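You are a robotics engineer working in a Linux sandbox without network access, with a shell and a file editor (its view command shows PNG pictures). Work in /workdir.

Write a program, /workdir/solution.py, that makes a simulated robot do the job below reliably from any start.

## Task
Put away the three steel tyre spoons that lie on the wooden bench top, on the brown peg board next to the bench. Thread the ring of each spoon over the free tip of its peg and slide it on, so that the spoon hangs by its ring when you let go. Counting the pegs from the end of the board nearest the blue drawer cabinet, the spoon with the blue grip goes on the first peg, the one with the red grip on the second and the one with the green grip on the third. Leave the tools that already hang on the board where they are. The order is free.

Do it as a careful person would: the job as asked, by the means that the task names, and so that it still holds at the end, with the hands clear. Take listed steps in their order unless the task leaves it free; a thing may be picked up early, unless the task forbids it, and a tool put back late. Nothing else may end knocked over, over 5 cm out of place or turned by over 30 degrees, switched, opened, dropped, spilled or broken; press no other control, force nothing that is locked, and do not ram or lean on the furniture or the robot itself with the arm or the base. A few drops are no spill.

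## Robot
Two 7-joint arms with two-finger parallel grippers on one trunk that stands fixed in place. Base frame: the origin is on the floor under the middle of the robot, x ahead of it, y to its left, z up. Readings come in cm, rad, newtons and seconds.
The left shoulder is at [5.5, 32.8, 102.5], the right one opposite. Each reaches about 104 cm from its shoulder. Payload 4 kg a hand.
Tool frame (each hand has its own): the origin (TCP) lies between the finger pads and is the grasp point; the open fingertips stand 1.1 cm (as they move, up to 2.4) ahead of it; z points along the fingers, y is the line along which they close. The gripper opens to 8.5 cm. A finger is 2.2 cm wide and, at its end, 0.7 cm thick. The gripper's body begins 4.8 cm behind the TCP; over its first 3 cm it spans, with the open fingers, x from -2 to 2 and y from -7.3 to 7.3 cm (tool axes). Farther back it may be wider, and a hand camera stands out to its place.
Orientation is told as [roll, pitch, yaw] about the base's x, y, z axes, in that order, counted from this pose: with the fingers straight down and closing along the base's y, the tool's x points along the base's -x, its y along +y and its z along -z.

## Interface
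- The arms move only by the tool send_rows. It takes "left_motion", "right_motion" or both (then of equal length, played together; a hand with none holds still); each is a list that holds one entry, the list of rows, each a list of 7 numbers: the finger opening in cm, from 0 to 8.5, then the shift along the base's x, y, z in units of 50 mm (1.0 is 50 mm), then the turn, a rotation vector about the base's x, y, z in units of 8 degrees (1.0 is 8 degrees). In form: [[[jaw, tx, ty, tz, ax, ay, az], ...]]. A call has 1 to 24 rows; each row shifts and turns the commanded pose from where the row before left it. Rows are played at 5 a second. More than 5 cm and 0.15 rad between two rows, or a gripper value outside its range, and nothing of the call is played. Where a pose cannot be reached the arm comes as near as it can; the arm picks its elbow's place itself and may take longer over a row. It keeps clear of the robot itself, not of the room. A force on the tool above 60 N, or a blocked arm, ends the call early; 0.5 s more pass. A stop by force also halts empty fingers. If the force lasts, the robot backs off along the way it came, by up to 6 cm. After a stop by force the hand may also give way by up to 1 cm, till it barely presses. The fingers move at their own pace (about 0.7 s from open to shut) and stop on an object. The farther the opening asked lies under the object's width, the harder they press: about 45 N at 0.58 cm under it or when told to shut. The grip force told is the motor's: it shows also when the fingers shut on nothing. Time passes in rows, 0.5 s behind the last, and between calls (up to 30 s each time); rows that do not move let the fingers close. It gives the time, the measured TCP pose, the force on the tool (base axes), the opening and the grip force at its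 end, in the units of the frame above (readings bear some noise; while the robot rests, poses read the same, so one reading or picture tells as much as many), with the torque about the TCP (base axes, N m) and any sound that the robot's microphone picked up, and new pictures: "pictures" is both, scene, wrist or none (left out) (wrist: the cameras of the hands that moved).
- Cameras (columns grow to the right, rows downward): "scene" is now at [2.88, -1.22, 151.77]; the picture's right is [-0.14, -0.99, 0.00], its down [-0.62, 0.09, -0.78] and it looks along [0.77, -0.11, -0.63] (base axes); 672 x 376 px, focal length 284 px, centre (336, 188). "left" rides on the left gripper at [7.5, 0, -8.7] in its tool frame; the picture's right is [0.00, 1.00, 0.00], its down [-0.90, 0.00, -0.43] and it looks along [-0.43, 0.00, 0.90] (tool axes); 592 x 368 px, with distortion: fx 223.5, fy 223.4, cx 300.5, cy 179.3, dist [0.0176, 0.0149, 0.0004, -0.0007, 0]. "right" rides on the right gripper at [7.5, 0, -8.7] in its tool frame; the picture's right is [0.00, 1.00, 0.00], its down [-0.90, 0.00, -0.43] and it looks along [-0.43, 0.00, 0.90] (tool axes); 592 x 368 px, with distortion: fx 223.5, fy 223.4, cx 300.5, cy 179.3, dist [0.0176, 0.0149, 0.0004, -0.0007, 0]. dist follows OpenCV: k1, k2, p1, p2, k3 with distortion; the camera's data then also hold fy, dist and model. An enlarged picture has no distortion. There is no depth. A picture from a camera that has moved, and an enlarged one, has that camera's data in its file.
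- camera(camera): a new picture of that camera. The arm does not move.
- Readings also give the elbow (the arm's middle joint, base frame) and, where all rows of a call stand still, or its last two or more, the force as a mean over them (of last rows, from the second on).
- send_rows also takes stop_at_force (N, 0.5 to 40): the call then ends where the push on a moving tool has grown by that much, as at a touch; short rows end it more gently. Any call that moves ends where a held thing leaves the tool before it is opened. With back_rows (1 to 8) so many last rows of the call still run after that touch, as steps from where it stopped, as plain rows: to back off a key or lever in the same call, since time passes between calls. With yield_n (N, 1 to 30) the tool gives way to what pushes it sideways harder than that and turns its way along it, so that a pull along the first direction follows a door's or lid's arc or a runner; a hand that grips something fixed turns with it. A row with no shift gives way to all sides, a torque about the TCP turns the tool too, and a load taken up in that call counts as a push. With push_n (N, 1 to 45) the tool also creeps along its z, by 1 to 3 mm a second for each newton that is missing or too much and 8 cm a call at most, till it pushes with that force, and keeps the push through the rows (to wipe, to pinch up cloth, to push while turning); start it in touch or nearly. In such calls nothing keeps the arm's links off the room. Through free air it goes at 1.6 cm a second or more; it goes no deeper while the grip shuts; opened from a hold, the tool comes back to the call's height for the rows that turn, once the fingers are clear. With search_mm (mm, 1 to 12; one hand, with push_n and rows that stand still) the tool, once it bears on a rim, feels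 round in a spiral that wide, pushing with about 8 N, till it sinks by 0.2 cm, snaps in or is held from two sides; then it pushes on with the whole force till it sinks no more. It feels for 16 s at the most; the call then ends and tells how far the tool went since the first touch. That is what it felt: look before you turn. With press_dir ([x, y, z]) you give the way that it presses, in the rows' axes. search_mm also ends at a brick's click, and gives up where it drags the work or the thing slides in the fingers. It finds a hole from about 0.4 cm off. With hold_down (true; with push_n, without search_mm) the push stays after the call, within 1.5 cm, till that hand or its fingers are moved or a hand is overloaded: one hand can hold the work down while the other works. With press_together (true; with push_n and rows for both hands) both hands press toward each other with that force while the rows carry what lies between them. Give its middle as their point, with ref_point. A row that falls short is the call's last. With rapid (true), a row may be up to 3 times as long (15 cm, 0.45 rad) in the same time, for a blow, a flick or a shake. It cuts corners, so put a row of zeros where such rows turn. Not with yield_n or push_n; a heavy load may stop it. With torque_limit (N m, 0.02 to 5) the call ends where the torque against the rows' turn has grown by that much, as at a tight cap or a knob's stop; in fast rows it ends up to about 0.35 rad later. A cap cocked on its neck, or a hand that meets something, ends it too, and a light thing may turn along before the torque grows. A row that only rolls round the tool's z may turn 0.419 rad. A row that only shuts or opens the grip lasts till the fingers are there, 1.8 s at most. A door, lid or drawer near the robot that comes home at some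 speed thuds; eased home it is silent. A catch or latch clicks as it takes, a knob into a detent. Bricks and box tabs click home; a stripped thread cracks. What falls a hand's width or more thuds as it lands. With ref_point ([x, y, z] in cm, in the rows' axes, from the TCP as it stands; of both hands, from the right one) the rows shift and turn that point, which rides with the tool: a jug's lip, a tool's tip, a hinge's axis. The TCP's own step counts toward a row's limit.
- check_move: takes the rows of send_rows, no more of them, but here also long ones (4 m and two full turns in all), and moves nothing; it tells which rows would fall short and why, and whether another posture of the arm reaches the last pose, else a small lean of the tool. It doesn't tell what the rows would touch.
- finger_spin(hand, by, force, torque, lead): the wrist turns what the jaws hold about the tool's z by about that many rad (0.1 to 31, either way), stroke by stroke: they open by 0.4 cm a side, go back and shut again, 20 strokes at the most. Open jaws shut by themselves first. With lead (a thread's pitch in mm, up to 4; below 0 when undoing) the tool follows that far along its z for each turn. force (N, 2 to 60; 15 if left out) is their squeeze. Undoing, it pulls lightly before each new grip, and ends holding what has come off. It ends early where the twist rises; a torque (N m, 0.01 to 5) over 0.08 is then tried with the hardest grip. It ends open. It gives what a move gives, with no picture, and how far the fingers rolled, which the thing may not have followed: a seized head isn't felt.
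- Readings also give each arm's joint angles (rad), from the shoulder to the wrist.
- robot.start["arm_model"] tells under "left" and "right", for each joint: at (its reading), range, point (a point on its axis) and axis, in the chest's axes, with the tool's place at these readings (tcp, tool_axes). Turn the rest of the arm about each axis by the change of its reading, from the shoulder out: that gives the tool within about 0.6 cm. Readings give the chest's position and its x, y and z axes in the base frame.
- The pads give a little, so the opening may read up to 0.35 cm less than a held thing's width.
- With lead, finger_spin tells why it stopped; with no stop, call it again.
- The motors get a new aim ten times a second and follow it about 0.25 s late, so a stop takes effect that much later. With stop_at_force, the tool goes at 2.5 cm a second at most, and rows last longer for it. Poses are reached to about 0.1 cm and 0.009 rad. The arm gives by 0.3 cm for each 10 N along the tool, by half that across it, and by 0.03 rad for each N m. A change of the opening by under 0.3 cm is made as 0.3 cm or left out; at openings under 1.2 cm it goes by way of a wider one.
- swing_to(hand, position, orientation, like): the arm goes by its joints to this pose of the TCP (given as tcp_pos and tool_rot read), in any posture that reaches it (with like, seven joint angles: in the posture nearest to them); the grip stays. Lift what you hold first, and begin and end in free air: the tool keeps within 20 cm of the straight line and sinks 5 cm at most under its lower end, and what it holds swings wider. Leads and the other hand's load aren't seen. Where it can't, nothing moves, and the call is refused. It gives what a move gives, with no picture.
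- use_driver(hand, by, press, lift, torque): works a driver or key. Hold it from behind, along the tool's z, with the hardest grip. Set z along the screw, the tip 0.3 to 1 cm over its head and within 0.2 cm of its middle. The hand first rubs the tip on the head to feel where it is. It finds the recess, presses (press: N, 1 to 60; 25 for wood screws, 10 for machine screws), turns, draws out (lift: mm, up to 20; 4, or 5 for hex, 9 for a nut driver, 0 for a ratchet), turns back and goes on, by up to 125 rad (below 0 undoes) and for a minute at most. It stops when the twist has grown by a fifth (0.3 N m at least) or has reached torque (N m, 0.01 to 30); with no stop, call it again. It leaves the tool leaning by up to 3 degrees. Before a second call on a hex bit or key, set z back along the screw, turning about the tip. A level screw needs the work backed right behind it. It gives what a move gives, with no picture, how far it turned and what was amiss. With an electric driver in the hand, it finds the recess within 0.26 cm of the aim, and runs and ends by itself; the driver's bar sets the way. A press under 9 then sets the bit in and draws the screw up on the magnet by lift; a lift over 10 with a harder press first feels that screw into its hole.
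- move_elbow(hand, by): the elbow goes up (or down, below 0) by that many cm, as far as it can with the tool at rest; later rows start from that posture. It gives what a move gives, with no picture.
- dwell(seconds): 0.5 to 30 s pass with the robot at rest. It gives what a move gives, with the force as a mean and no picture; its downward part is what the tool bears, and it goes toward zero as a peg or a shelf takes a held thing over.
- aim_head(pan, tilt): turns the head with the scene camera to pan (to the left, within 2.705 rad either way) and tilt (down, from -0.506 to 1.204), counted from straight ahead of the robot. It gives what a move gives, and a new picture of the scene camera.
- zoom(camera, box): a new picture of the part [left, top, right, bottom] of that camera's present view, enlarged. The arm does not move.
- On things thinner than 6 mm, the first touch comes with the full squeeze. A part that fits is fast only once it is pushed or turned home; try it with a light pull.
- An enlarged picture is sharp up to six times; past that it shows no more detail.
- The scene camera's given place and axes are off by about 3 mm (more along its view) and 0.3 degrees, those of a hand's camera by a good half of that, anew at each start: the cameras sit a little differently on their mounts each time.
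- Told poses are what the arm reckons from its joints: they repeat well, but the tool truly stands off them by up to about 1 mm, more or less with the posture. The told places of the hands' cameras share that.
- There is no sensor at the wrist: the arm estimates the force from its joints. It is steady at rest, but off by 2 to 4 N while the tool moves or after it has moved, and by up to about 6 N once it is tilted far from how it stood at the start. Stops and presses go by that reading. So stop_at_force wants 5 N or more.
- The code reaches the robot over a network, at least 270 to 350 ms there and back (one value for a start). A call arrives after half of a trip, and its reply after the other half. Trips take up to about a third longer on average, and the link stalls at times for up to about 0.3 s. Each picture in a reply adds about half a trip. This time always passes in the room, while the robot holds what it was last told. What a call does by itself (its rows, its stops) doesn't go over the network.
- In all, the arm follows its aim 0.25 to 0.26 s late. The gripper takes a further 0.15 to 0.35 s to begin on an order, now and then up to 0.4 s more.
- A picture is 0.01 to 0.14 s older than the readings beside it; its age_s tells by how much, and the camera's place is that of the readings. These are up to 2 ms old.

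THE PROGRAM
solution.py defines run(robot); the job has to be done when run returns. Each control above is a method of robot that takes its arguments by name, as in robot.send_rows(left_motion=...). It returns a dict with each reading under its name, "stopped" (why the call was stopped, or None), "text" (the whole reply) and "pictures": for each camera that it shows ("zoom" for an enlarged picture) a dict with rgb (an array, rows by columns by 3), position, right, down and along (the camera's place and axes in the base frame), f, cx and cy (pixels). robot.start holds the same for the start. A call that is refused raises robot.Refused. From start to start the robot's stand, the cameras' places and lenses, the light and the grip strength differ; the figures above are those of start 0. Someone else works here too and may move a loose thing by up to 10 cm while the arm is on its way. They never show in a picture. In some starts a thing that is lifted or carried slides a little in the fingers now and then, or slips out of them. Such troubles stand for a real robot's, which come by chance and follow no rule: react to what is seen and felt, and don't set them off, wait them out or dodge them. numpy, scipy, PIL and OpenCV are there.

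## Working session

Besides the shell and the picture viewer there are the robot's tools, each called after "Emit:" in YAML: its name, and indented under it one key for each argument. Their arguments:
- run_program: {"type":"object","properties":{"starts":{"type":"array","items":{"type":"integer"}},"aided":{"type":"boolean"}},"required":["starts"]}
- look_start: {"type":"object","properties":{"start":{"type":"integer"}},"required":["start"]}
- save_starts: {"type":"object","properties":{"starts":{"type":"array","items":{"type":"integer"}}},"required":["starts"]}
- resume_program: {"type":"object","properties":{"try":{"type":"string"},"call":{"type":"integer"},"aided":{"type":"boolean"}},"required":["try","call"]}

Start 0 reads:
time: 0.0
left_tcp_pos: [37.32, 33.52, 112.94]
left_tool_rot: [0.002, 0.002, 0.0]
left_contact_force: [0.0, 0.0, 0.0]
left_torque: [0.0, 0.0, 0.0]
left_opening: 8.51
left_grip_force: 0.0
left_joint angles: [-1.859, -0.257, -1.456, 1.567, -0.253, 1.604, -2.742]
left_elbow: [8.19, 21.91, 143.0]
right_tcp_pos: [37.38, -33.53, 112.97]
right_tool_rot: [0.0, -0.002, 0.002]
right_contact_force: [0.0, 0.0, 0.0]
right_torque: [0.0, 0.0, 0.0]
right_opening: 8.51
right_grip_force: 0.0
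right_joint angles: [-1.915, -0.384, -1.332, 1.567, -0.375, 1.662, -2.574]
right_elbow: [10.5, -17.3, 141.31]
chest position: [0.01, 0.01, 102.49]
chest axes: [[1.0, 0.0, 0.0], [0.0, 1.0, 0.0], [0.0, 0.0, 1.0]]
head pan, tilt: [-0.143, 0.681]
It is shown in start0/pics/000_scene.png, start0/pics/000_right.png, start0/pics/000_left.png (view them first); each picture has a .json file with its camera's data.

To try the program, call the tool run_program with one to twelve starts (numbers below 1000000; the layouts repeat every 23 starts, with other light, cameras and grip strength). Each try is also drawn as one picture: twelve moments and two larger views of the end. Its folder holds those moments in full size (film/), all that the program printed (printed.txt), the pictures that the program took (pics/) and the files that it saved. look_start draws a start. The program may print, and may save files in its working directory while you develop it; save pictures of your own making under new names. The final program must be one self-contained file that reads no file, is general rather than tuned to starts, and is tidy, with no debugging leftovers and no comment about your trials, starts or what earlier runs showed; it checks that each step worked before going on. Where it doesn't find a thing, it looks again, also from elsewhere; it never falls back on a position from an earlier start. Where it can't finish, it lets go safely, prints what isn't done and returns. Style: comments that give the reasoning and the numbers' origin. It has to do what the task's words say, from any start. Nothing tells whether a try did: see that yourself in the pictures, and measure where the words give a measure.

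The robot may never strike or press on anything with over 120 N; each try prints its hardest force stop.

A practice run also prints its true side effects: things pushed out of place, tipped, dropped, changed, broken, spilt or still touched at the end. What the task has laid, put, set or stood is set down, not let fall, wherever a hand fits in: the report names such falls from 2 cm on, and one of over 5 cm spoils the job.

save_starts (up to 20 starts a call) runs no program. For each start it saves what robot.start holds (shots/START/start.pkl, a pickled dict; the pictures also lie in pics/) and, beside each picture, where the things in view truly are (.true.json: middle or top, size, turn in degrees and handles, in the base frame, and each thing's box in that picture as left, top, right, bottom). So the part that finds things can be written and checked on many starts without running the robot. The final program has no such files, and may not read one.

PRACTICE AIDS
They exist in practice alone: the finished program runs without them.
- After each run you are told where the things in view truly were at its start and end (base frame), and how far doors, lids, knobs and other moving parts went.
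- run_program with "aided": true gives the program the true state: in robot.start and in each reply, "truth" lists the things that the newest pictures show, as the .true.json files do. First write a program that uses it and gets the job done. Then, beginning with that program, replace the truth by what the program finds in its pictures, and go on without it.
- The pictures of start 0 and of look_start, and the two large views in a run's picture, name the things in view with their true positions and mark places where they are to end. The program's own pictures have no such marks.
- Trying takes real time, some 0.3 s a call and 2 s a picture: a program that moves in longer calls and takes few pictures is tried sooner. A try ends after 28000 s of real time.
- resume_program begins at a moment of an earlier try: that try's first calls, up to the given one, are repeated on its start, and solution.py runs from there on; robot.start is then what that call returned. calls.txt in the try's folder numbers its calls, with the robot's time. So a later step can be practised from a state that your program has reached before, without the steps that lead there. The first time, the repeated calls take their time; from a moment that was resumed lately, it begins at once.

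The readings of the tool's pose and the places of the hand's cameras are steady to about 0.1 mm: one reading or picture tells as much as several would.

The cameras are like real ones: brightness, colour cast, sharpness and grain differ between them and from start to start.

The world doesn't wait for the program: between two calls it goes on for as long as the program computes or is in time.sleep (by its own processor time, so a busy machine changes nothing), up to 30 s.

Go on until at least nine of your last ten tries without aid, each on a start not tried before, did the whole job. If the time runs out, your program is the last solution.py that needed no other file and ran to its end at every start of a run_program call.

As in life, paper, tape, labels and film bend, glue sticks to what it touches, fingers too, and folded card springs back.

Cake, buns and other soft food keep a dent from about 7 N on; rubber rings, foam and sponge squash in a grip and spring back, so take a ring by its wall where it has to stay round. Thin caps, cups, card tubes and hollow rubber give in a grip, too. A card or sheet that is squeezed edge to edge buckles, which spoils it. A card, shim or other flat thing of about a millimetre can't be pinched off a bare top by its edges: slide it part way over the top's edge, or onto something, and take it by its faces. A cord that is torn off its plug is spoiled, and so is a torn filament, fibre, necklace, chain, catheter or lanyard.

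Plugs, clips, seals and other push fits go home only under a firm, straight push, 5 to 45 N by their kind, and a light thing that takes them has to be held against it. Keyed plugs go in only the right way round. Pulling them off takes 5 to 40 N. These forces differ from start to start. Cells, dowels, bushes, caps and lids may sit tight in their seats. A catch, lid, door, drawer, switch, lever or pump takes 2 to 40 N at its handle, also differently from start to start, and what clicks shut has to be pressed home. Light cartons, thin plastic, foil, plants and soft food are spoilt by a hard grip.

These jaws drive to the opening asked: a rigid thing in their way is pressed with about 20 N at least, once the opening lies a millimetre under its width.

```bash
cd /workdir; ls -laR . | head -50; cat start0/pics/*.json; python3 -c "import numpy, scipy, cv2, PIL; print(numpy.__version__, scipy.__version__, cv2.__version__, PIL.__version__)"; nproc; free -g
```

```text
.:
total 16
drwxr-xr-x  4 agent agent 4096 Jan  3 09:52 .
drwxr-xr-x 22 root  root  4096 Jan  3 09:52 ..
drwxr-xr-x  2 agent agent 4096 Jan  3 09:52 pics
drwxr-xr-x  3 agent agent 4096 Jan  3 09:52 start0

./pics:
total 8
drwxr-xr-x 2 agent agent 4096 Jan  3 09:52 .
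drwxr-xr-x 4 agent agent 4096 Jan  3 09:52 ..

./start0:
total 12
drwxr-xr-x 3 agent agent 4096 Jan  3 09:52 .
drwxr-xr-x 4 agent agent 4096 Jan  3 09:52 ..
drwxr-xr-x 2 agent agent 4096 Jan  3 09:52 pics

./start0/pics:
total 988
drwxr-xr-x 2 agent agent   4096 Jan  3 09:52 .
drwxr-xr-x 3 agent agent   4096 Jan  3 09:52 ..
-rw-r--r-- 1 agent agent    272 Jan  1  1970 000_left.json
-rw-r--r-- 1 agent agent 301987 Jan  1  1970 000_left.png
-rw-r--r-- 1 agent agent    273 Jan  1  1970 000_right.json
-rw-r--r-- 1 agent agent 291606 Jan  1  1970 000_right.png
-rw-r--r-- 1 agent agent    195 Jan  1  1970 000_scene.json
-rw-r--r-- 1 agent agent 389993 Jan  1  1970 000_scene.png
{"position": [29.83, 33.36, 121.74], "right": [-0.0001, 1.0, 0.0009], "down": [0.9031, -0.0003, 0.4295], "along": [0.4295, 0.0009, -0.9031], "f": 223.5, "cx": 300.5, "cy": 179.3, "fy": 223.4, "dist": [0.0176, 0.0149, 0.0004, -0.0007, 0], "model": "radial", "age_s": 0.032}{"position": [29.95, -33.64, 121.61], "right": [-0.0016, 1.0, -0.0003], "down": [0.9018, 0.0016, 0.4322], "along": [0.4322, 0.0004, -0.9018], "f": 223.5, "cx": 300.5, "cy": 179.3, "fy": 223.4, "dist": [0.0176, 0.0149, 0.0004, -0.0007, 0], "model": "radial", "age_s": 0.031}{"position": [2.88, -1.22, 151.77], "right": [-0.1427, -0.9898, 0.0], "down": [-0.6224, 0.0897, -0.7776], "along": [0.7696, -0.111, -0.6288], "f": 284.1, "cx": 336.0, "cy": 188.0, "age_s": 0.029}2.3.5 1.16.1 4.12.0 12.3.0
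2
               total        used        free      shared  buff/cache   available
Mem:               3           0           3           0           0           3
Swap:              0           0           0
```

View /workdir/start0/pics/000_scene.png

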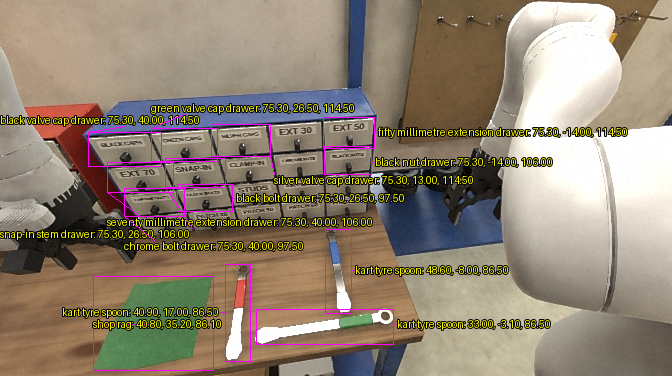

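View /workdir/start0/pics/000_right.png

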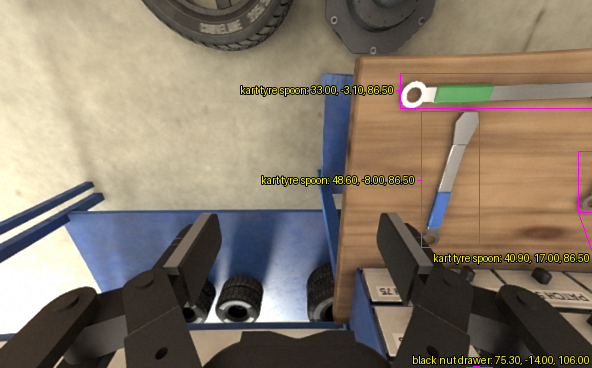

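View /workdir/start0/pics/000_left.png

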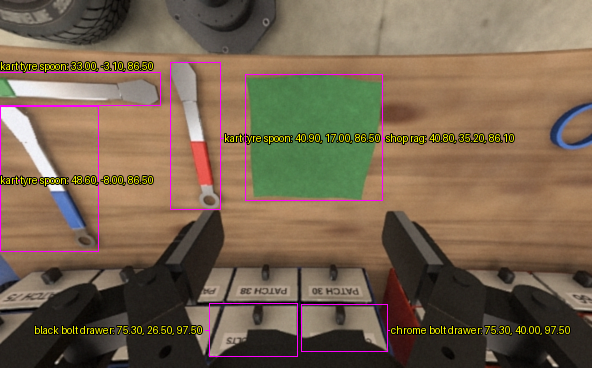

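Emit:
save_starts:
  starts: [0,1,2,3,4,5,6,7,8,9,10,11]

```text
shots/0: start.pkl, pics/000_scene.true.json, pics/000_right.true.json, pics/000_left.true.json
shots/1: start.pkl, pics/000_scene.true.json, pics/000_right.true.json, pics/000_left.true.json
shots/2: start.pkl, pics/000_scene.true.json, pics/000_right.true.json, pics/000_left.true.json
shots/3: start.pkl, pics/000_scene.true.json, pics/000_right.true.json, pics/000_left.true.json
shots/4: start.pkl, pics/000_scene.true.json, pics/000_right.true.json, pics/000_left.true.json
shots/5: start.pkl, pics/000_scene.true.json, pics/000_right.true.json, pics/000_left.true.json
shots/6: start.pkl, pics/000_scene.true.json, pics/000_right.true.json, pics/000_left.true.json
shots/7: start.pkl, pics/000_scene.true.json, pics/000_right.true.json, pics/000_left.true.json
shots/8: start.pkl, pics/000_scene.true.json, pics/000_right.true.json, pics/000_left.true.json
shots/9: start.pkl, pics/000_scene.true.json, pics/000_right.true.json, pics/000_left.true.json
shots/10: start.pkl, pics/000_scene.true.json, pics/000_right.true.json, pics/000_left.true.json
shots/11: start.pkl, pics/000_scene.true.json, pics/000_right.true.json, pics/000_left.true.json
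```

Emit:
look_start:
  start: 1

```text
time: 0.0
left_tcp_pos: [37.34, 33.53, 112.9]
left_tool_rot: [0.0, 0.0, 0.002]
left_contact_force: [0.0, 0.0, 0.0]
left_torque: [0.0, 0.0, 0.0]
left_opening: 8.51
left_grip_force: 0.0
left_joint angles: [-1.861, -0.257, -1.456, 1.569, -0.255, 1.602, -2.742]
left_elbow: [8.21, 21.9, 142.99]
right_tcp_pos: [37.37, -33.56, 112.93]
right_tool_rot: [0.0, -0.002, 0.0]
right_contact_force: [0.0, 0.0, 0.0]
right_torque: [0.0, 0.0, 0.0]
right_opening: 8.51
right_grip_force: 0.1
right_joint angles: [-1.915, -0.384, -1.332, 1.569, -0.374, 1.662, -2.576]
right_elbow: [10.6, -17.31, 141.31]
chest position: [-0.0, -0.0, 102.47]
chest axes: [[1.0, 0.0, 0.0], [0.0, 1.0, 0.0], [0.0, 0.0, 1.0]]
head pan, tilt: [-0.424, 0.744]
pictures: runs/002_start1/pics/000_scene.png, runs/002_start1/pics/000_right.png, runs/002_start1/pics/000_left.png
```

```bash
cd /workdir; ls -R shots/0; cat shots/0/pics/000_scene.true.json; echo; python3 -c "
import pickle,pprint
s=pickle.load(open('shots/0/start.pkl','rb'))
for k,v in s.items():
    if k=='pictures':
        for c,p in v.items():
            print(c,{a:(b if a!='rgb' else b.shape) for a,b in p.items()})
    else: print(k, repr(v))
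"
```

```text
shots/0:
pics
start.pkl

shots/0/pics:
000_left.json
000_left.png
000_left.true.json
000_right.json
000_right.png
000_right.true.json
000_scene.json
000_scene.png
000_scene.true.json
{"time_s": 0.0, "things": [{"name": "kart tyre spoon", "centre": [33.0, -3.1, 86.5], "size": [3.6, 1.0, 31.3], "yaw": 0.0, "tilt": 89, "foot_top_z": [85.7, 87.2], "box": [256, 309, 393, 344]}, {"name": "third peg", "top": [80.9, -59.1, 138.3], "size": [0.6, 4.4], "yaw": -90.0}, {"name": "kart tyre spoon", "centre": [40.9, 17.0, 86.5], "size": [3.6, 1.0, 23.8], "yaw": 90.0, "tilt": 90, "foot_top_z": [86.0, 87.0], "box": [225, 264, 250, 361]}, {"name": "second peg", "top": [80.9, -50.5, 138.3], "size": [0.6, 4.4], "yaw": -90.0}, {"name": "kart tyre spoon", "centre": [48.6, -8.0, 86.5], "size": [3.6, 1.0, 26.3], "yaw": 90.0, "tilt": 90, "foot_top_z": [86.0, 87.0], "box": [325, 229, 351, 313]}, {"name": "first peg", "top": [80.9, -41.9, 138.3], "size": [0.6, 4.4], "yaw": -90.0}, {"name": "shop rag", "centre": [40.8, 35.2, 86.1], "corners": [[30.8, 25.5, 86.1], [50.7, 24.8, 86.1], [51.3, 44.5, 86.1], [31.4, 45.2, 86.1]], "top_z": 86.3, "own_corners": [[50.7, 24.8, 86.1], [51.3, 44.5, 86.1], [31.4, 45.2, 86.1], [30.8, 25.5, 86.1]], "lies_open": 1.0, "box": [93, 276, 213, 370]}, {"name": "black valve cap drawer", "centre": [75.3, 40.0, 114.5], "handles": [[65.9, 40.0, 114.6]], "moves": "slides", "axis": [-1.0, 0.0, 0.0], "now": 0.0, "shut_open": [0.0, 14.0], "box": [88, 132, 161, 166]}, {"name": "green valve cap drawer", "centre": [75.3, 26.5, 114.5], "handles": [[65.9, 26.5, 114.6]], "moves": "slides", "axis": [-1.0, 0.0, 0.0], "now": 0.0, "shut_open": [0.0, 14.0], "box": [151, 128, 217, 161]}, {"name": "seventy millimetre extension drawer", "centre": [75.3, 40.0, 106.0], "handles":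 [[65.9, 40.0, 106.1]], "moves": "slides", "axis": [-1.0, 0.0, 0.0], "now": -0.0, "shut_open": [0.0, 14.0], "box": [107, 162, 173, 192]}, {"name": "snap-in stem drawer", "centre": [75.3, 26.5, 106.0], "handles": [[65.9, 26.5, 106.1]], "moves": "slides", "axis": [-1.0, 0.0, 0.0], "now": 0.0, "shut_open": [0.0, 14.0], "box": [165, 158, 225, 187]}, {"name": "chrome bolt drawer", "centre": [75.3, 40.0, 97.5], "handles": [[65.9, 40.0, 97.6]], "moves": "slides", "axis": [-1.0, 0.0, 0.0], "now": 0.0, "shut_open": [0.0, 14.0], "box": [124, 188, 184, 216]}, {"name": "black bolt drawer", "centre": [75.3, 26.5, 97.5], "handles": [[65.9, 26.5, 97.6]], "moves": "slides", "axis": [-1.0, 0.0, 0.0], "now": 0.0, "shut_open": [0.0, 14.0], "box": [177, 184, 232, 211]}, {"name": "fifty millimetre extension drawer", "centre": [75.3, -14.0, 114.5], "handles": [[65.9, -14.0, 114.6]], "moves": "slides", "axis": [-1.0, 0.0, 0.0], "now": -0.0, "shut_open": [0.0, 14.0], "box": [323, 117, 374, 148]}, {"name": "silver valve cap drawer", "centre": [75.3, 13.0, 114.5], "handles": [[65.9, 13.0, 114.6]], "moves": "slides", "axis": [-1.0, 0.0, 0.0], "now": 0.0, "shut_open": [0.0, 14.0], "box": [211, 124, 270, 156]}, {"name": "black nut drawer", "centre": [75.3, -14.0, 106.0], "handles": [[65.9, -14.0, 106.1]], "moves": "slides", "axis": [-1.0, 0.0, 0.0], "now": 0.0, "shut_open": [0.0, 14.0], "box": [324, 146, 371, 174]}]}
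stopped None
text 'time: 0.0\nleft_tcp_pos: [37.32, 33.52, 112.94]\nleft_tool_rot: [0.002, 0.002, 0.0]\nleft_contact_force: [0.0, 0.0, 0.0]\nleft_torque: [0.0, 0.0, 0.0]\nleft_opening: 8.51\nleft_grip_force: 0.0\nleft_joint angles: [-1.859, -0.257, -1.456, 1.567, -0.253, 1.604, -2.742]\nleft_elbow: [8.19, 21.91, 143.0]\nright_tcp_pos: [37.38, -33.53, 112.97]\nright_tool_rot: [0.0, -0.002, 0.002]\nright_contact_force: [0.0, 0.0, 0.0]\nright_torque: [0.0, 0.0, 0.0]\nright_opening: 8.51\nright_grip_force: 0.0\nright_joint angles: [-1.915, -0.384, -1.332, 1.567, -0.375, 1.662, -2.574]\nright_elbow: [10.5, -17.3, 141.31]\nchest position: [0.01, 0.01, 102.49]\nchest axes: [[1.0, 0.0, 0.0], [0.0, 1.0, 0.0], [0.0, 0.0, 1.0]]\nhead pan, tilt: [-0.143, 0.681]'
time 0.0
left_tcp_pos [37.32, 33.52, 112.94]
left_tool_rot [0.002, 0.002, 0.0]
left_contact_force [0.0, 0.0, 0.0]
left_torque [0.0, 0.0, 0.0]
left_opening 8.51
left_grip_force 0.0
left_joint angles [-1.859, -0.257, -1.456, 1.567, -0.253, 1.604, -2.742]
left_elbow [8.19, 21.91, 143.0]
right_tcp_pos [37.38, -33.53, 112.97]
right_tool_rot [0.0, -0.002, 0.002]
right_contact_force [0.0, 0.0, 0.0]
right_torque [0.0, 0.0, 0.0]
right_opening 8.51
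right_grip_force 0.0
right_joint angles [-1.915, -0.384, -1.332, 1.567, -0.375, 1.662, -2.574]
right_elbow [10.5, -17.3, 141.31]
chest position [0.01, 0.01, 102.49]
chest axes [[1.0, 0.0, 0.0], [0.0, 1.0, 0.0], [0.0, 0.0, 1.0]]
head pan, tilt [-0.143, 0.681]
scene {'position': array([  2.88,  -1.22, 151.77]), 'right': array([-0.1427, -0.9898,  0.    ]), 'down': array([-0.6224,  0.0897, -0.7776]), 'along': array([ 0.7696, -0.111 , -0.6288]), 'f': 284.1, 'cx': 336.0, 'cy': 188.0, 'age_s': 0.029, 'rgb': (376, 672, 3)}
right {'position': array([ 29.95, -33.64, 121.61]), 'right': array([-1.6e-03,  1.0e+00, -3.0e-04]), 'down': array([0.9018, 0.0016, 0.4322]), 'along': array([ 4.322e-01,  4.000e-04, -9.018e-01]), 'f': 223.5, 'cx': 300.5, 'cy': 179.3, 'fy': 223.4, 'dist': array([ 0.0176,  0.0149,  0.0004, -0.0007,  0.    ]), 'model': 'radial', 'age_s': 0.031, 'rgb': (368, 592, 3)}
left {'position': array([ 29.83,  33.36, 121.74]), 'right': array([-1.e-04,  1.e+00,  9.e-04]), 'down': array([ 9.031e-01, -3.000e-04,  4.295e-01]), 'along': array([ 4.295e-01,  9.000e-04, -9.031e-01]), 'f': 223.5, 'cx': 300.5, 'cy': 179.3, 'fy': 223.4, 'dist': array([ 0.0176,  0.0149,  0.0004, -0.0007,  0.    ]), 'model': 'radial', 'age_s': 0.032, 'rgb': (368, 592, 3)}
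arm_model {'left': {'at': [-1.85965, -0.25674, -1.4563, 1.56748, -0.25377, 1.60396, -2.74261], 'range': [[-3.05433, 3.05433], [-2.19911, 2.19911], [-3.05433, 3.05433], [0.03491, 2.53073], [-3.05433, 3.05433], [-2.04204, 2.04204], [-3.05433, 3.05433]], 'point': [[6.0, 33.0, -12.84], [5.48, 32.85, 0.0], [6.4, 27.54, 20.35], [8.16, 21.85, 40.54], [27.6, 29.38, 41.05], [37.37, 33.47, 41.39], [37.35, 33.47, 24.64]], 'axis': [[0.0, 0.0, -1.0], [-0.9586, -0.2848, 0.0], [0.0724, -0.2435, 0.9672], [-0.3832, 0.8885, 0.2523], [0.9211, 0.3881, 0.0323], [-0.3883, 0.9215, 0.0014], [-0.0013, 0.001, -1.0]], 'slides': [False, False, False, False, False, False, False], 'tcp': [37.33, 33.49, 10.44], 'tool_axes': [[-1.0, 0.0002, 0.0013], [0.0002, 1.0, 0.001], [-0.0013, 0.001, -1.0]]}, 'right': {'at': [-1.91445, -0.38397, -1.33116, 1.56765, -0.3749, 1.66138, -2.57523], 'range': [[-3.05433, 3.05433], [-2.19911, 2.19911], [-3.05433, 3.05433], [0.03491, 2.53073], [-3.05433, 3.05433], [-2.04204, 2.04204], [-3.05433, 3.05433]], 'point': [[6.0, -33.0, -12.84], [5.49, -32.82, 0.0], [7.55, -25.18, 19.51], [10.54, -17.28, 38.78], [28.4, -27.9, 40.46], [37.32, -33.54, 41.43], [37.35, -33.53, 24.69]], 'axis': [[0.0, 0.0, 1.0], [0.9415, -0.3369, 0.0], [-0.1262, -0.3527, -0.9272], [0.527, 0.768, -0.3639], [-0.8408, 0.5334, -0.0918], [0.5356, 0.8444, 0.0008], [-0.0016, 0.0001, 1.0]], 'slides': [False, False, False, False, False, False, False], 'tcp': [37.38, -33.53, 10.48], 'tool_axes': [[-1.0, -0.0011, -0.0016], [-0.0011, 1.0, -0.0001], [0.0016, -0.0001, -1.0]]}}
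```

```bash
cd /workdir; python3 -c "
import pickle,numpy as np
from PIL import Image
ims=[pickle.load(open(f'shots/{i}/start.pkl','rb'))['pictures']['scene']['rgb'] for i in range(12)]
rows=[np.hstack(ims[i*3:i*3+3]) for i in range(4)]
Image.fromarray(np.vstack(rows)).save('/tmp/m.png')
"
```

```text
(no output)
```

View /tmp/m.png

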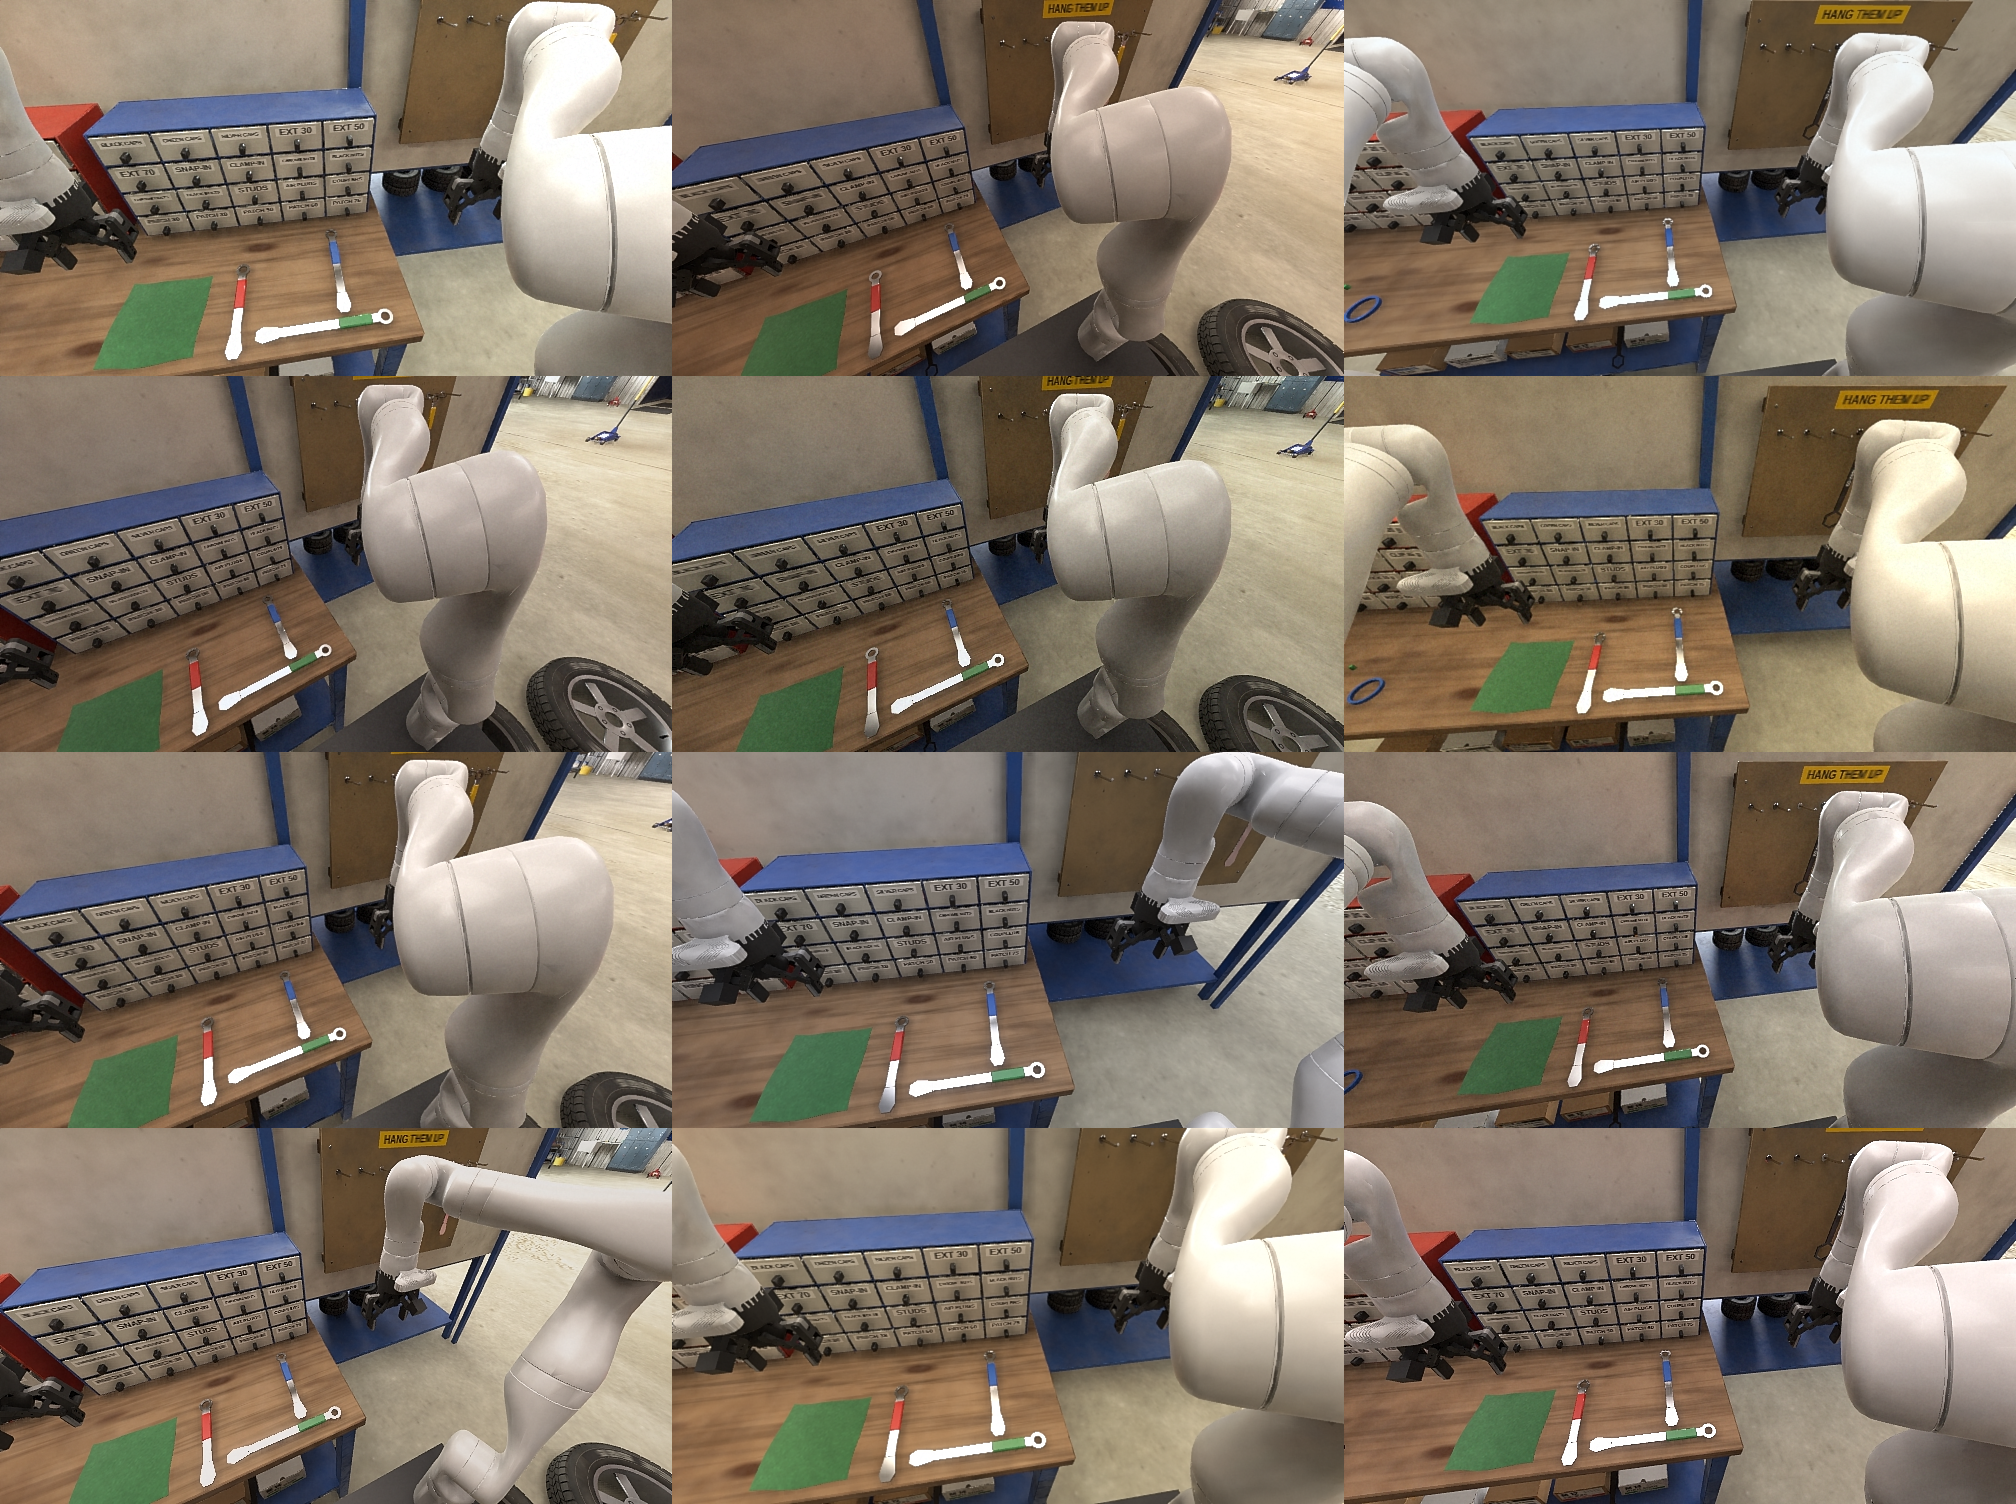

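```bash
cd /workdir; python3 -c "
import json,pickle
for i in range(12):
    seen={}
    for c in ['scene','left','right']:
        for t in json.load(open(f'shots/{i}/pics/000_{c}.true.json'))['things']:
            if 'drawer' in t['name'] and 'fifty' not in t['name']: continue
            k=(t['name'],tuple(t.get('centre',t.get('top'))))
            seen[k]={a:b for a,b in t.items() if a in('size','yaw','tilt','foot_top_z','axis')}
    s=pickle.load(open(f'shots/{i}/start.pkl','rb'))
    print(i, s['head pan, tilt'], s['right_joint angles'], s['left_joint angles'], s['right_tcp_pos'], s['chest position'], s['pictures']['scene']['f'], s['pictures']['right']['f'])
    for k,v in sorted(seen.items()): print('   ',k,v)
"
```

```text
0 [-0.143, 0.681] [-1.915, -0.384, -1.332, 1.567, -0.375, 1.662, -2.574] [-1.859, -0.257, -1.456, 1.567, -0.253, 1.604, -2.742] [37.38, -33.53, 112.97] [0.01, 0.01, 102.49] 284.1 223.5
    ('fifty millimetre extension drawer', (75.3, -14.0, 114.5)) {'axis': [-1.0, 0.0, 0.0]}
    ('first peg', (80.9, -41.9, 138.3)) {'size': [0.6, 4.4], 'yaw': -90.0}
    ('kart tyre spoon', (33.0, -3.1, 86.5)) {'size': [3.6, 1.0, 31.3], 'yaw': 0.0, 'tilt': 89, 'foot_top_z': [85.7, 87.2]}
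    ('kart tyre spoon', (40.9, 17.0, 86.5)) {'size': [3.6, 1.0, 23.8], 'yaw': 90.0, 'tilt': 90, 'foot_top_z': [86.0, 87.0]}
    ('kart tyre spoon', (48.6, -8.0, 86.5)) {'size': [3.6, 1.0, 26.3], 'yaw': 90.0, 'tilt': 90, 'foot_top_z': [86.0, 87.0]}
    ('second peg', (80.9, -50.5, 138.3)) {'size': [0.6, 4.4], 'yaw': -90.0}
    ('shop rag', (40.8, 35.2, 86.1)) {}
    ('third peg', (80.9, -59.1, 138.3)) {'size': [0.6, 4.4], 'yaw': -90.0}
1 [-0.424, 0.744] [-1.915, -0.384, -1.332, 1.569, -0.374, 1.662, -2.576] [-1.861, -0.257, -1.456, 1.569, -0.255, 1.602, -2.742] [37.37, -33.56, 112.93] [-0.0, -0.0, 102.47] 213.6 223.5
    ('first peg', (75.9, -36.9, 138.3)) {'size': [0.6, 4.4], 'yaw': -90.0}
    ('kart tyre spoon', (28.0, 1.9, 86.5)) {'size': [3.6, 1.0, 31.3], 'yaw': 0.0, 'tilt': 89, 'foot_top_z': [85.7, 87.2]}
    ('kart tyre spoon', (35.9, 22.0, 86.5)) {'size': [3.6, 1.0, 23.8], 'yaw': 90.0, 'tilt': 90, 'foot_top_z': [86.0, 87.0]}
    ('kart tyre spoon', (43.6, -3.0, 86.5)) {'size': [3.6, 1.0, 26.3], 'yaw': 90.0, 'tilt': 90, 'foot_top_z': [86.0, 87.0]}
    ('second peg', (75.9, -45.5, 138.3)) {'size': [0.6, 4.4], 'yaw': -90.0}
    ('shop rag', (35.8, 40.2, 86.1)) {}
    ('wheel bolt', (69.8, 45.4, 97.8)) {'size': [1.8, 2.1, 4.4], 'yaw': -90.0, 'tilt': 0, 'foot_top_z': [95.6, 100.0]}
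    ('wheel stud', (69.9, 17.1, 98.1)) {'size': [2.2, 2.2, 5.0], 'yaw': -83.0, 'tilt': 0, 'foot_top_z': [95.6, 100.6]}
2 [-0.113, 0.707] [-1.915, -0.384, -1.33, 1.567, -0.375, 1.66, -2.576] [-1.861, -0.255, -1.456, 1.567, -0.255, 1.602, -2.74] [37.4, -33.57, 112.98] [-0.01, -0.01, 102.49] 230.9 223.5
    ('first peg', (80.9, -36.9, 138.3)) {'size': [0.6, 4.4], 'yaw': -90.0}
    ('kart tyre spoon', (33.0, 1.9, 86.5)) {'size': [3.6, 1.0, 31.3], 'yaw': 0.0, 'tilt': 89, 'foot_top_z': [85.7, 87.2]}
    ('kart tyre spoon', (40.9, 22.0, 86.5)) {'size': [3.6, 1.0, 23.8], 'yaw': 90.0, 'tilt': 90, 'foot_top_z': [86.0, 87.0]}
    ('kart tyre spoon', (48.6, -3.0, 86.5)) {'size': [3.6, 1.0, 26.3], 'yaw': 90.0, 'tilt': 90, 'foot_top_z': [86.0, 87.0]}
    ('second peg', (80.9, -45.5, 138.3)) {'size': [0.6, 4.4], 'yaw': -90.0}
    ('shop rag', (40.8, 40.2, 86.1)) {}
    ('third peg', (80.9, -54.1, 138.3)) {'size': [0.6, 4.4], 'yaw': -90.0}
3 [-0.511, 0.733] [-1.915, -0.384, -1.332, 1.569, -0.375, 1.662, -2.576] [-1.861, -0.255, -1.456, 1.567, -0.255, 1.604, -2.742] [37.39, -33.55, 112.94] [0.0, 0.01, 102.48] 234.8 223.5
    ('fifty millimetre extension drawer', (75.3, -14.0, 114.5)) {'axis': [-1.0, 0.0, 0.0]}
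    ('first peg', (80.9, -41.9, 138.3)) {'size': [0.6, 4.4], 'yaw': -90.0}
    ('kart tyre spoon', (33.0, -3.1, 86.5)) {'size': [3.6, 1.0, 31.3], 'yaw': 0.0, 'tilt': 89, 'foot_top_z': [85.7, 87.2]}
    ('kart tyre spoon', (40.9, 17.0, 86.5)) {'size': [3.6, 1.0, 23.8], 'yaw': 90.0, 'tilt': 90, 'foot_top_z': [86.0, 87.0]}
    ('kart tyre spoon', (48.6, -8.0, 86.5)) {'size': [3.6, 1.0, 26.3], 'yaw': 90.0, 'tilt': 90, 'foot_top_z': [86.0, 87.0]}
    ('second peg', (80.9, -50.5, 138.3)) {'size': [0.6, 4.4], 'yaw': -90.0}
    ('shop rag', (40.8, 35.2, 86.1)) {}
4 [-0.429, 0.752] [-1.915, -0.384, -1.332, 1.567, -0.375, 1.66, -2.576] [-1.861, -0.255, -1.456, 1.567, -0.255, 1.604, -2.742] [37.38, -33.53, 112.95] [-0.02, -0.02, 102.47] 216.4 223.5
    ('first peg', (75.9, -36.9, 138.3)) {'size': [0.6, 4.4], 'yaw': -90.0}
    ('kart tyre spoon', (28.0, 1.9, 86.5)) {'size': [3.6, 1.0, 31.3], 'yaw': 0.0, 'tilt': 89, 'foot_top_z': [85.7, 87.2]}
    ('kart tyre spoon', (35.9, 22.0, 86.5)) {'size': [3.6, 1.0, 23.8], 'yaw': 90.0, 'tilt': 90, 'foot_top_z': [86.0, 87.0]}
    ('kart tyre spoon', (43.6, -3.0, 86.5)) {'size': [3.6, 1.0, 26.3], 'yaw': 90.0, 'tilt': 90, 'foot_top_z': [86.0, 87.0]}
    ('second peg', (75.9, -45.5, 138.3)) {'size': [0.6, 4.4], 'yaw': -90.0}
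    ('shop rag', (35.8, 40.2, 86.1)) {}
    ('wheel bolt', (69.8, 32.2, 97.8)) {'size': [1.8, 2.1, 4.4], 'yaw': -104.0, 'tilt': 0, 'foot_top_z': [95.6, 100.0]}
    ('wheel bolt', (69.8, 45.4, 97.8)) {'size': [1.8, 2.1, 4.4], 'yaw': -90.0, 'tilt': 0, 'foot_top_z': [95.6, 100.0]}
5 [-0.061, 0.661] [-1.913, -0.384, -1.333, 1.567, -0.375, 1.662, -2.576] [-1.861, -0.255, -1.456, 1.567, -0.255, 1.604, -2.742] [37.43, -33.45, 112.96] [0.01, 0.01, 102.46] 242.4 223.5
    ('first peg', (80.9, -36.9, 138.3)) {'size': [0.6, 4.4], 'yaw': -90.0}
    ('kart tyre spoon', (33.0, 1.9, 86.5)) {'size': [3.6, 1.0, 31.3], 'yaw': 0.0, 'tilt': 89, 'foot_top_z': [85.7, 87.2]}
    ('kart tyre spoon', (40.9, 22.0, 86.5)) {'size': [3.6, 1.0, 23.8], 'yaw': 90.0, 'tilt': 90, 'foot_top_z': [86.0, 87.0]}
    ('kart tyre spoon', (48.6, -3.0, 86.5)) {'size': [3.6, 1.0, 26.3], 'yaw': 90.0, 'tilt': 90, 'foot_top_z': [86.0, 87.0]}
    ('second peg', (80.9, -45.5, 138.3)) {'size': [0.6, 4.4], 'yaw': -90.0}
    ('shop rag', (40.8, 40.2, 86.1)) {}
    ('third peg', (80.9, -54.1, 138.3)) {'size': [0.6, 4.4], 'yaw': -90.0}
6 [-0.393, 0.723] [-1.915, -0.386, -1.332, 1.569, -0.375, 1.66, -2.576] [-1.861, -0.255, -1.456, 1.567, -0.255, 1.604, -2.742] [37.39, -33.56, 112.92] [-0.01, 0.01, 102.47] 244.2 223.5
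    ('fifty millimetre extension drawer', (75.3, -14.0, 114.5)) {'axis': [-1.0, 0.0, 0.0]}
    ('first peg', (80.9, -41.9, 138.3)) {'size': [0.6, 4.4], 'yaw': -90.0}
    ('kart tyre spoon', (33.0, -3.1, 86.5)) {'size': [3.6, 1.0, 31.3], 'yaw': 0.0, 'tilt': 89, 'foot_top_z': [85.7, 87.2]}
    ('kart tyre spoon', (40.9, 17.0, 86.5)) {'size': [3.6, 1.0, 23.8], 'yaw': 90.0, 'tilt': 90, 'foot_top_z': [86.0, 87.0]}
    ('kart tyre spoon', (48.6, -8.0, 86.5)) {'size': [3.6, 1.0, 26.3], 'yaw': 90.0, 'tilt': 90, 'foot_top_z': [86.0, 87.0]}
    ('second peg', (80.9, -50.5, 138.3)) {'size': [0.6, 4.4], 'yaw': -90.0}
    ('shop rag', (40.8, 35.2, 86.1)) {}
7 [-0.143, 0.719] [-1.227, 0.44, -1.775, 1.567, 0.433, 1.66, 2.615] [1.765, -0.419, 1.26, 1.621, 0.4, 1.649, 2.642] [37.36, -33.53, 112.94] [0.01, 0.0, 102.48] 264.0 223.5
    ('first peg', (75.9, -36.9, 138.3)) {'size': [0.6, 4.4], 'yaw': -90.0}
    ('kart tyre spoon', (28.0, 1.9, 86.5)) {'size': [3.6, 1.0, 31.3], 'yaw': 0.0, 'tilt': 89, 'foot_top_z': [85.7, 87.2]}
    ('kart tyre spoon', (35.9, 22.0, 86.5)) {'size': [3.6, 1.0, 23.8], 'yaw': 90.0, 'tilt': 90, 'foot_top_z': [86.0, 87.0]}
    ('kart tyre spoon', (43.6, -3.0, 86.5)) {'size': [3.6, 1.0, 26.3], 'yaw': 90.0, 'tilt': 90, 'foot_top_z': [86.0, 87.0]}
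    ('second peg', (75.9, -45.5, 138.3)) {'size': [0.6, 4.4], 'yaw': -90.0}
    ('shop rag', (35.8, 40.2, 86.1)) {}
    ('third peg', (75.9, -54.1, 138.3)) {'size': [0.6, 4.4], 'yaw': -90.0}
    ('wheel bolt', (69.8, 45.4, 97.8)) {'size': [1.8, 2.1, 4.4], 'yaw': -90.0, 'tilt': 0, 'foot_top_z': [95.6, 100.0]}
8 [-0.145, 0.668] [-1.915, -0.384, -1.332, 1.569, -0.375, 1.66, -2.576] [-1.861, -0.255, -1.456, 1.566, -0.253, 1.604, -2.742] [37.36, -33.5, 112.91] [-0.02, -0.02, 102.49] 232.1 223.5
    ('first peg', (80.9, -36.9, 138.3)) {'size': [0.6, 4.4], 'yaw': -90.0}
    ('kart tyre spoon', (33.0, 1.9, 86.5)) {'size': [3.6, 1.0, 31.3], 'yaw': 0.0, 'tilt': 89, 'foot_top_z': [85.7, 87.2]}
    ('kart tyre spoon', (40.9, 22.0, 86.5)) {'size': [3.6, 1.0, 23.8], 'yaw': 90.0, 'tilt': 90, 'foot_top_z': [86.0, 87.0]}
    ('kart tyre spoon', (48.6, -3.0, 86.5)) {'size': [3.6, 1.0, 26.3], 'yaw': 90.0, 'tilt': 90, 'foot_top_z': [86.0, 87.0]}
    ('second peg', (80.9, -45.5, 138.3)) {'size': [0.6, 4.4], 'yaw': -90.0}
    ('shop rag', (40.8, 40.2, 86.1)) {}
    ('third peg', (80.9, -54.1, 138.3)) {'size': [0.6, 4.4], 'yaw': -90.0}
    ('wheel stud', (74.9, 17.1, 98.1)) {'size': [2.2, 2.2, 5.0], 'yaw': -83.0, 'tilt': 0, 'foot_top_z': [95.6, 100.6]}
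9 [-0.421, 0.695] [-1.227, 0.44, -1.775, 1.567, 0.433, 1.66, 2.615] [1.765, -0.419, 1.258, 1.62, 0.4, 1.649, 2.642] [37.38, -33.53, 112.95] [-0.01, 0.01, 102.48] 235.1 223.5
    ('fifty millimetre extension drawer', (75.3, -14.0, 114.5)) {'axis': [-1.0, 0.0, 0.0]}
    ('first peg', (80.9, -41.9, 138.3)) {'size': [0.6, 4.4], 'yaw': -90.0}
    ('kart tyre spoon', (33.0, -3.1, 86.5)) {'size': [3.6, 1.0, 31.3], 'yaw': 0.0, 'tilt': 89, 'foot_top_z': [85.7, 87.2]}
    ('kart tyre spoon', (40.9, 17.0, 86.5)) {'size': [3.6, 1.0, 23.8], 'yaw': 90.0, 'tilt': 90, 'foot_top_z': [86.0, 87.0]}
    ('kart tyre spoon', (48.6, -8.0, 86.5)) {'size': [3.6, 1.0, 26.3], 'yaw': 90.0, 'tilt': 90, 'foot_top_z': [86.0, 87.0]}
    ('second peg', (80.9, -50.5, 138.3)) {'size': [0.6, 4.4], 'yaw': -90.0}
    ('shop rag', (40.8, 35.2, 86.1)) {}
    ('third peg', (80.9, -59.1, 138.3)) {'size': [0.6, 4.4], 'yaw': -90.0}
10 [-0.141, 0.745] [-1.915, -0.382, -1.33, 1.569, -0.377, 1.662, -2.574] [-1.861, -0.255, -1.456, 1.567, -0.255, 1.604, -2.742] [37.35, -33.55, 112.96] [0.0, -0.01, 102.48] 266.0 223.5
    ('first peg', (75.9, -36.9, 138.3)) {'size': [0.6, 4.4], 'yaw': -90.0}
    ('kart tyre spoon', (28.0, 1.9, 86.5)) {'size': [3.6, 1.0, 31.3], 'yaw': 0.0, 'tilt': 89, 'foot_top_z': [85.7, 87.2]}
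    ('kart tyre spoon', (35.9, 22.0, 86.5)) {'size': [3.6, 1.0, 23.8], 'yaw': 90.0, 'tilt': 90, 'foot_top_z': [86.0, 87.0]}
    ('kart tyre spoon', (43.6, -3.0, 86.5)) {'size': [3.6, 1.0, 26.3], 'yaw': 90.0, 'tilt': 90, 'foot_top_z': [86.0, 87.0]}
    ('second peg', (75.9, -45.5, 138.3)) {'size': [0.6, 4.4], 'yaw': -90.0}
    ('shop rag', (35.8, 40.2, 86.1)) {}
    ('third peg', (75.9, -54.1, 138.3)) {'size': [0.6, 4.4], 'yaw': -90.0}
    ('wheel bolt', (69.8, 45.4, 97.8)) {'size': [1.8, 2.1, 4.4], 'yaw': -90.0, 'tilt': 0, 'foot_top_z': [95.6, 100.0]}
11 [-0.117, 0.702] [-1.916, -0.384, -1.332, 1.569, -0.375, 1.662, -2.576] [-1.861, -0.255, -1.456, 1.567, -0.255, 1.604, -2.742] [37.37, -33.52, 112.93] [0.01, 0.01, 102.47] 257.3 223.5
    ('first peg', (80.9, -36.9, 138.3)) {'size': [0.6, 4.4], 'yaw': -90.0}
    ('kart tyre spoon', (33.0, 1.9, 86.5)) {'size': [3.6, 1.0, 31.3], 'yaw': 0.0, 'tilt': 89, 'foot_top_z': [85.7, 87.2]}
    ('kart tyre spoon', (40.9, 22.0, 86.5)) {'size': [3.6, 1.0, 23.8], 'yaw': 90.0, 'tilt': 90, 'foot_top_z': [86.0, 87.0]}
    ('kart tyre spoon', (48.6, -3.0, 86.5)) {'size': [3.6, 1.0, 26.3], 'yaw': 90.0, 'tilt': 90, 'foot_top_z': [86.0, 87.0]}
    ('second peg', (80.9, -45.5, 138.3)) {'size': [0.6, 4.4], 'yaw': -90.0}
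    ('shop rag', (40.8, 40.2, 86.1)) {}
    ('third peg', (80.9, -54.1, 138.3)) {'size': [0.6, 4.4], 'yaw': -90.0}
    ('wheel stud', (74.9, 17.1, 98.1)) {'size': [2.2, 2.2, 5.0], 'yaw': -83.0, 'tilt': 0, 'foot_top_z': [95.6, 100.6]}
```

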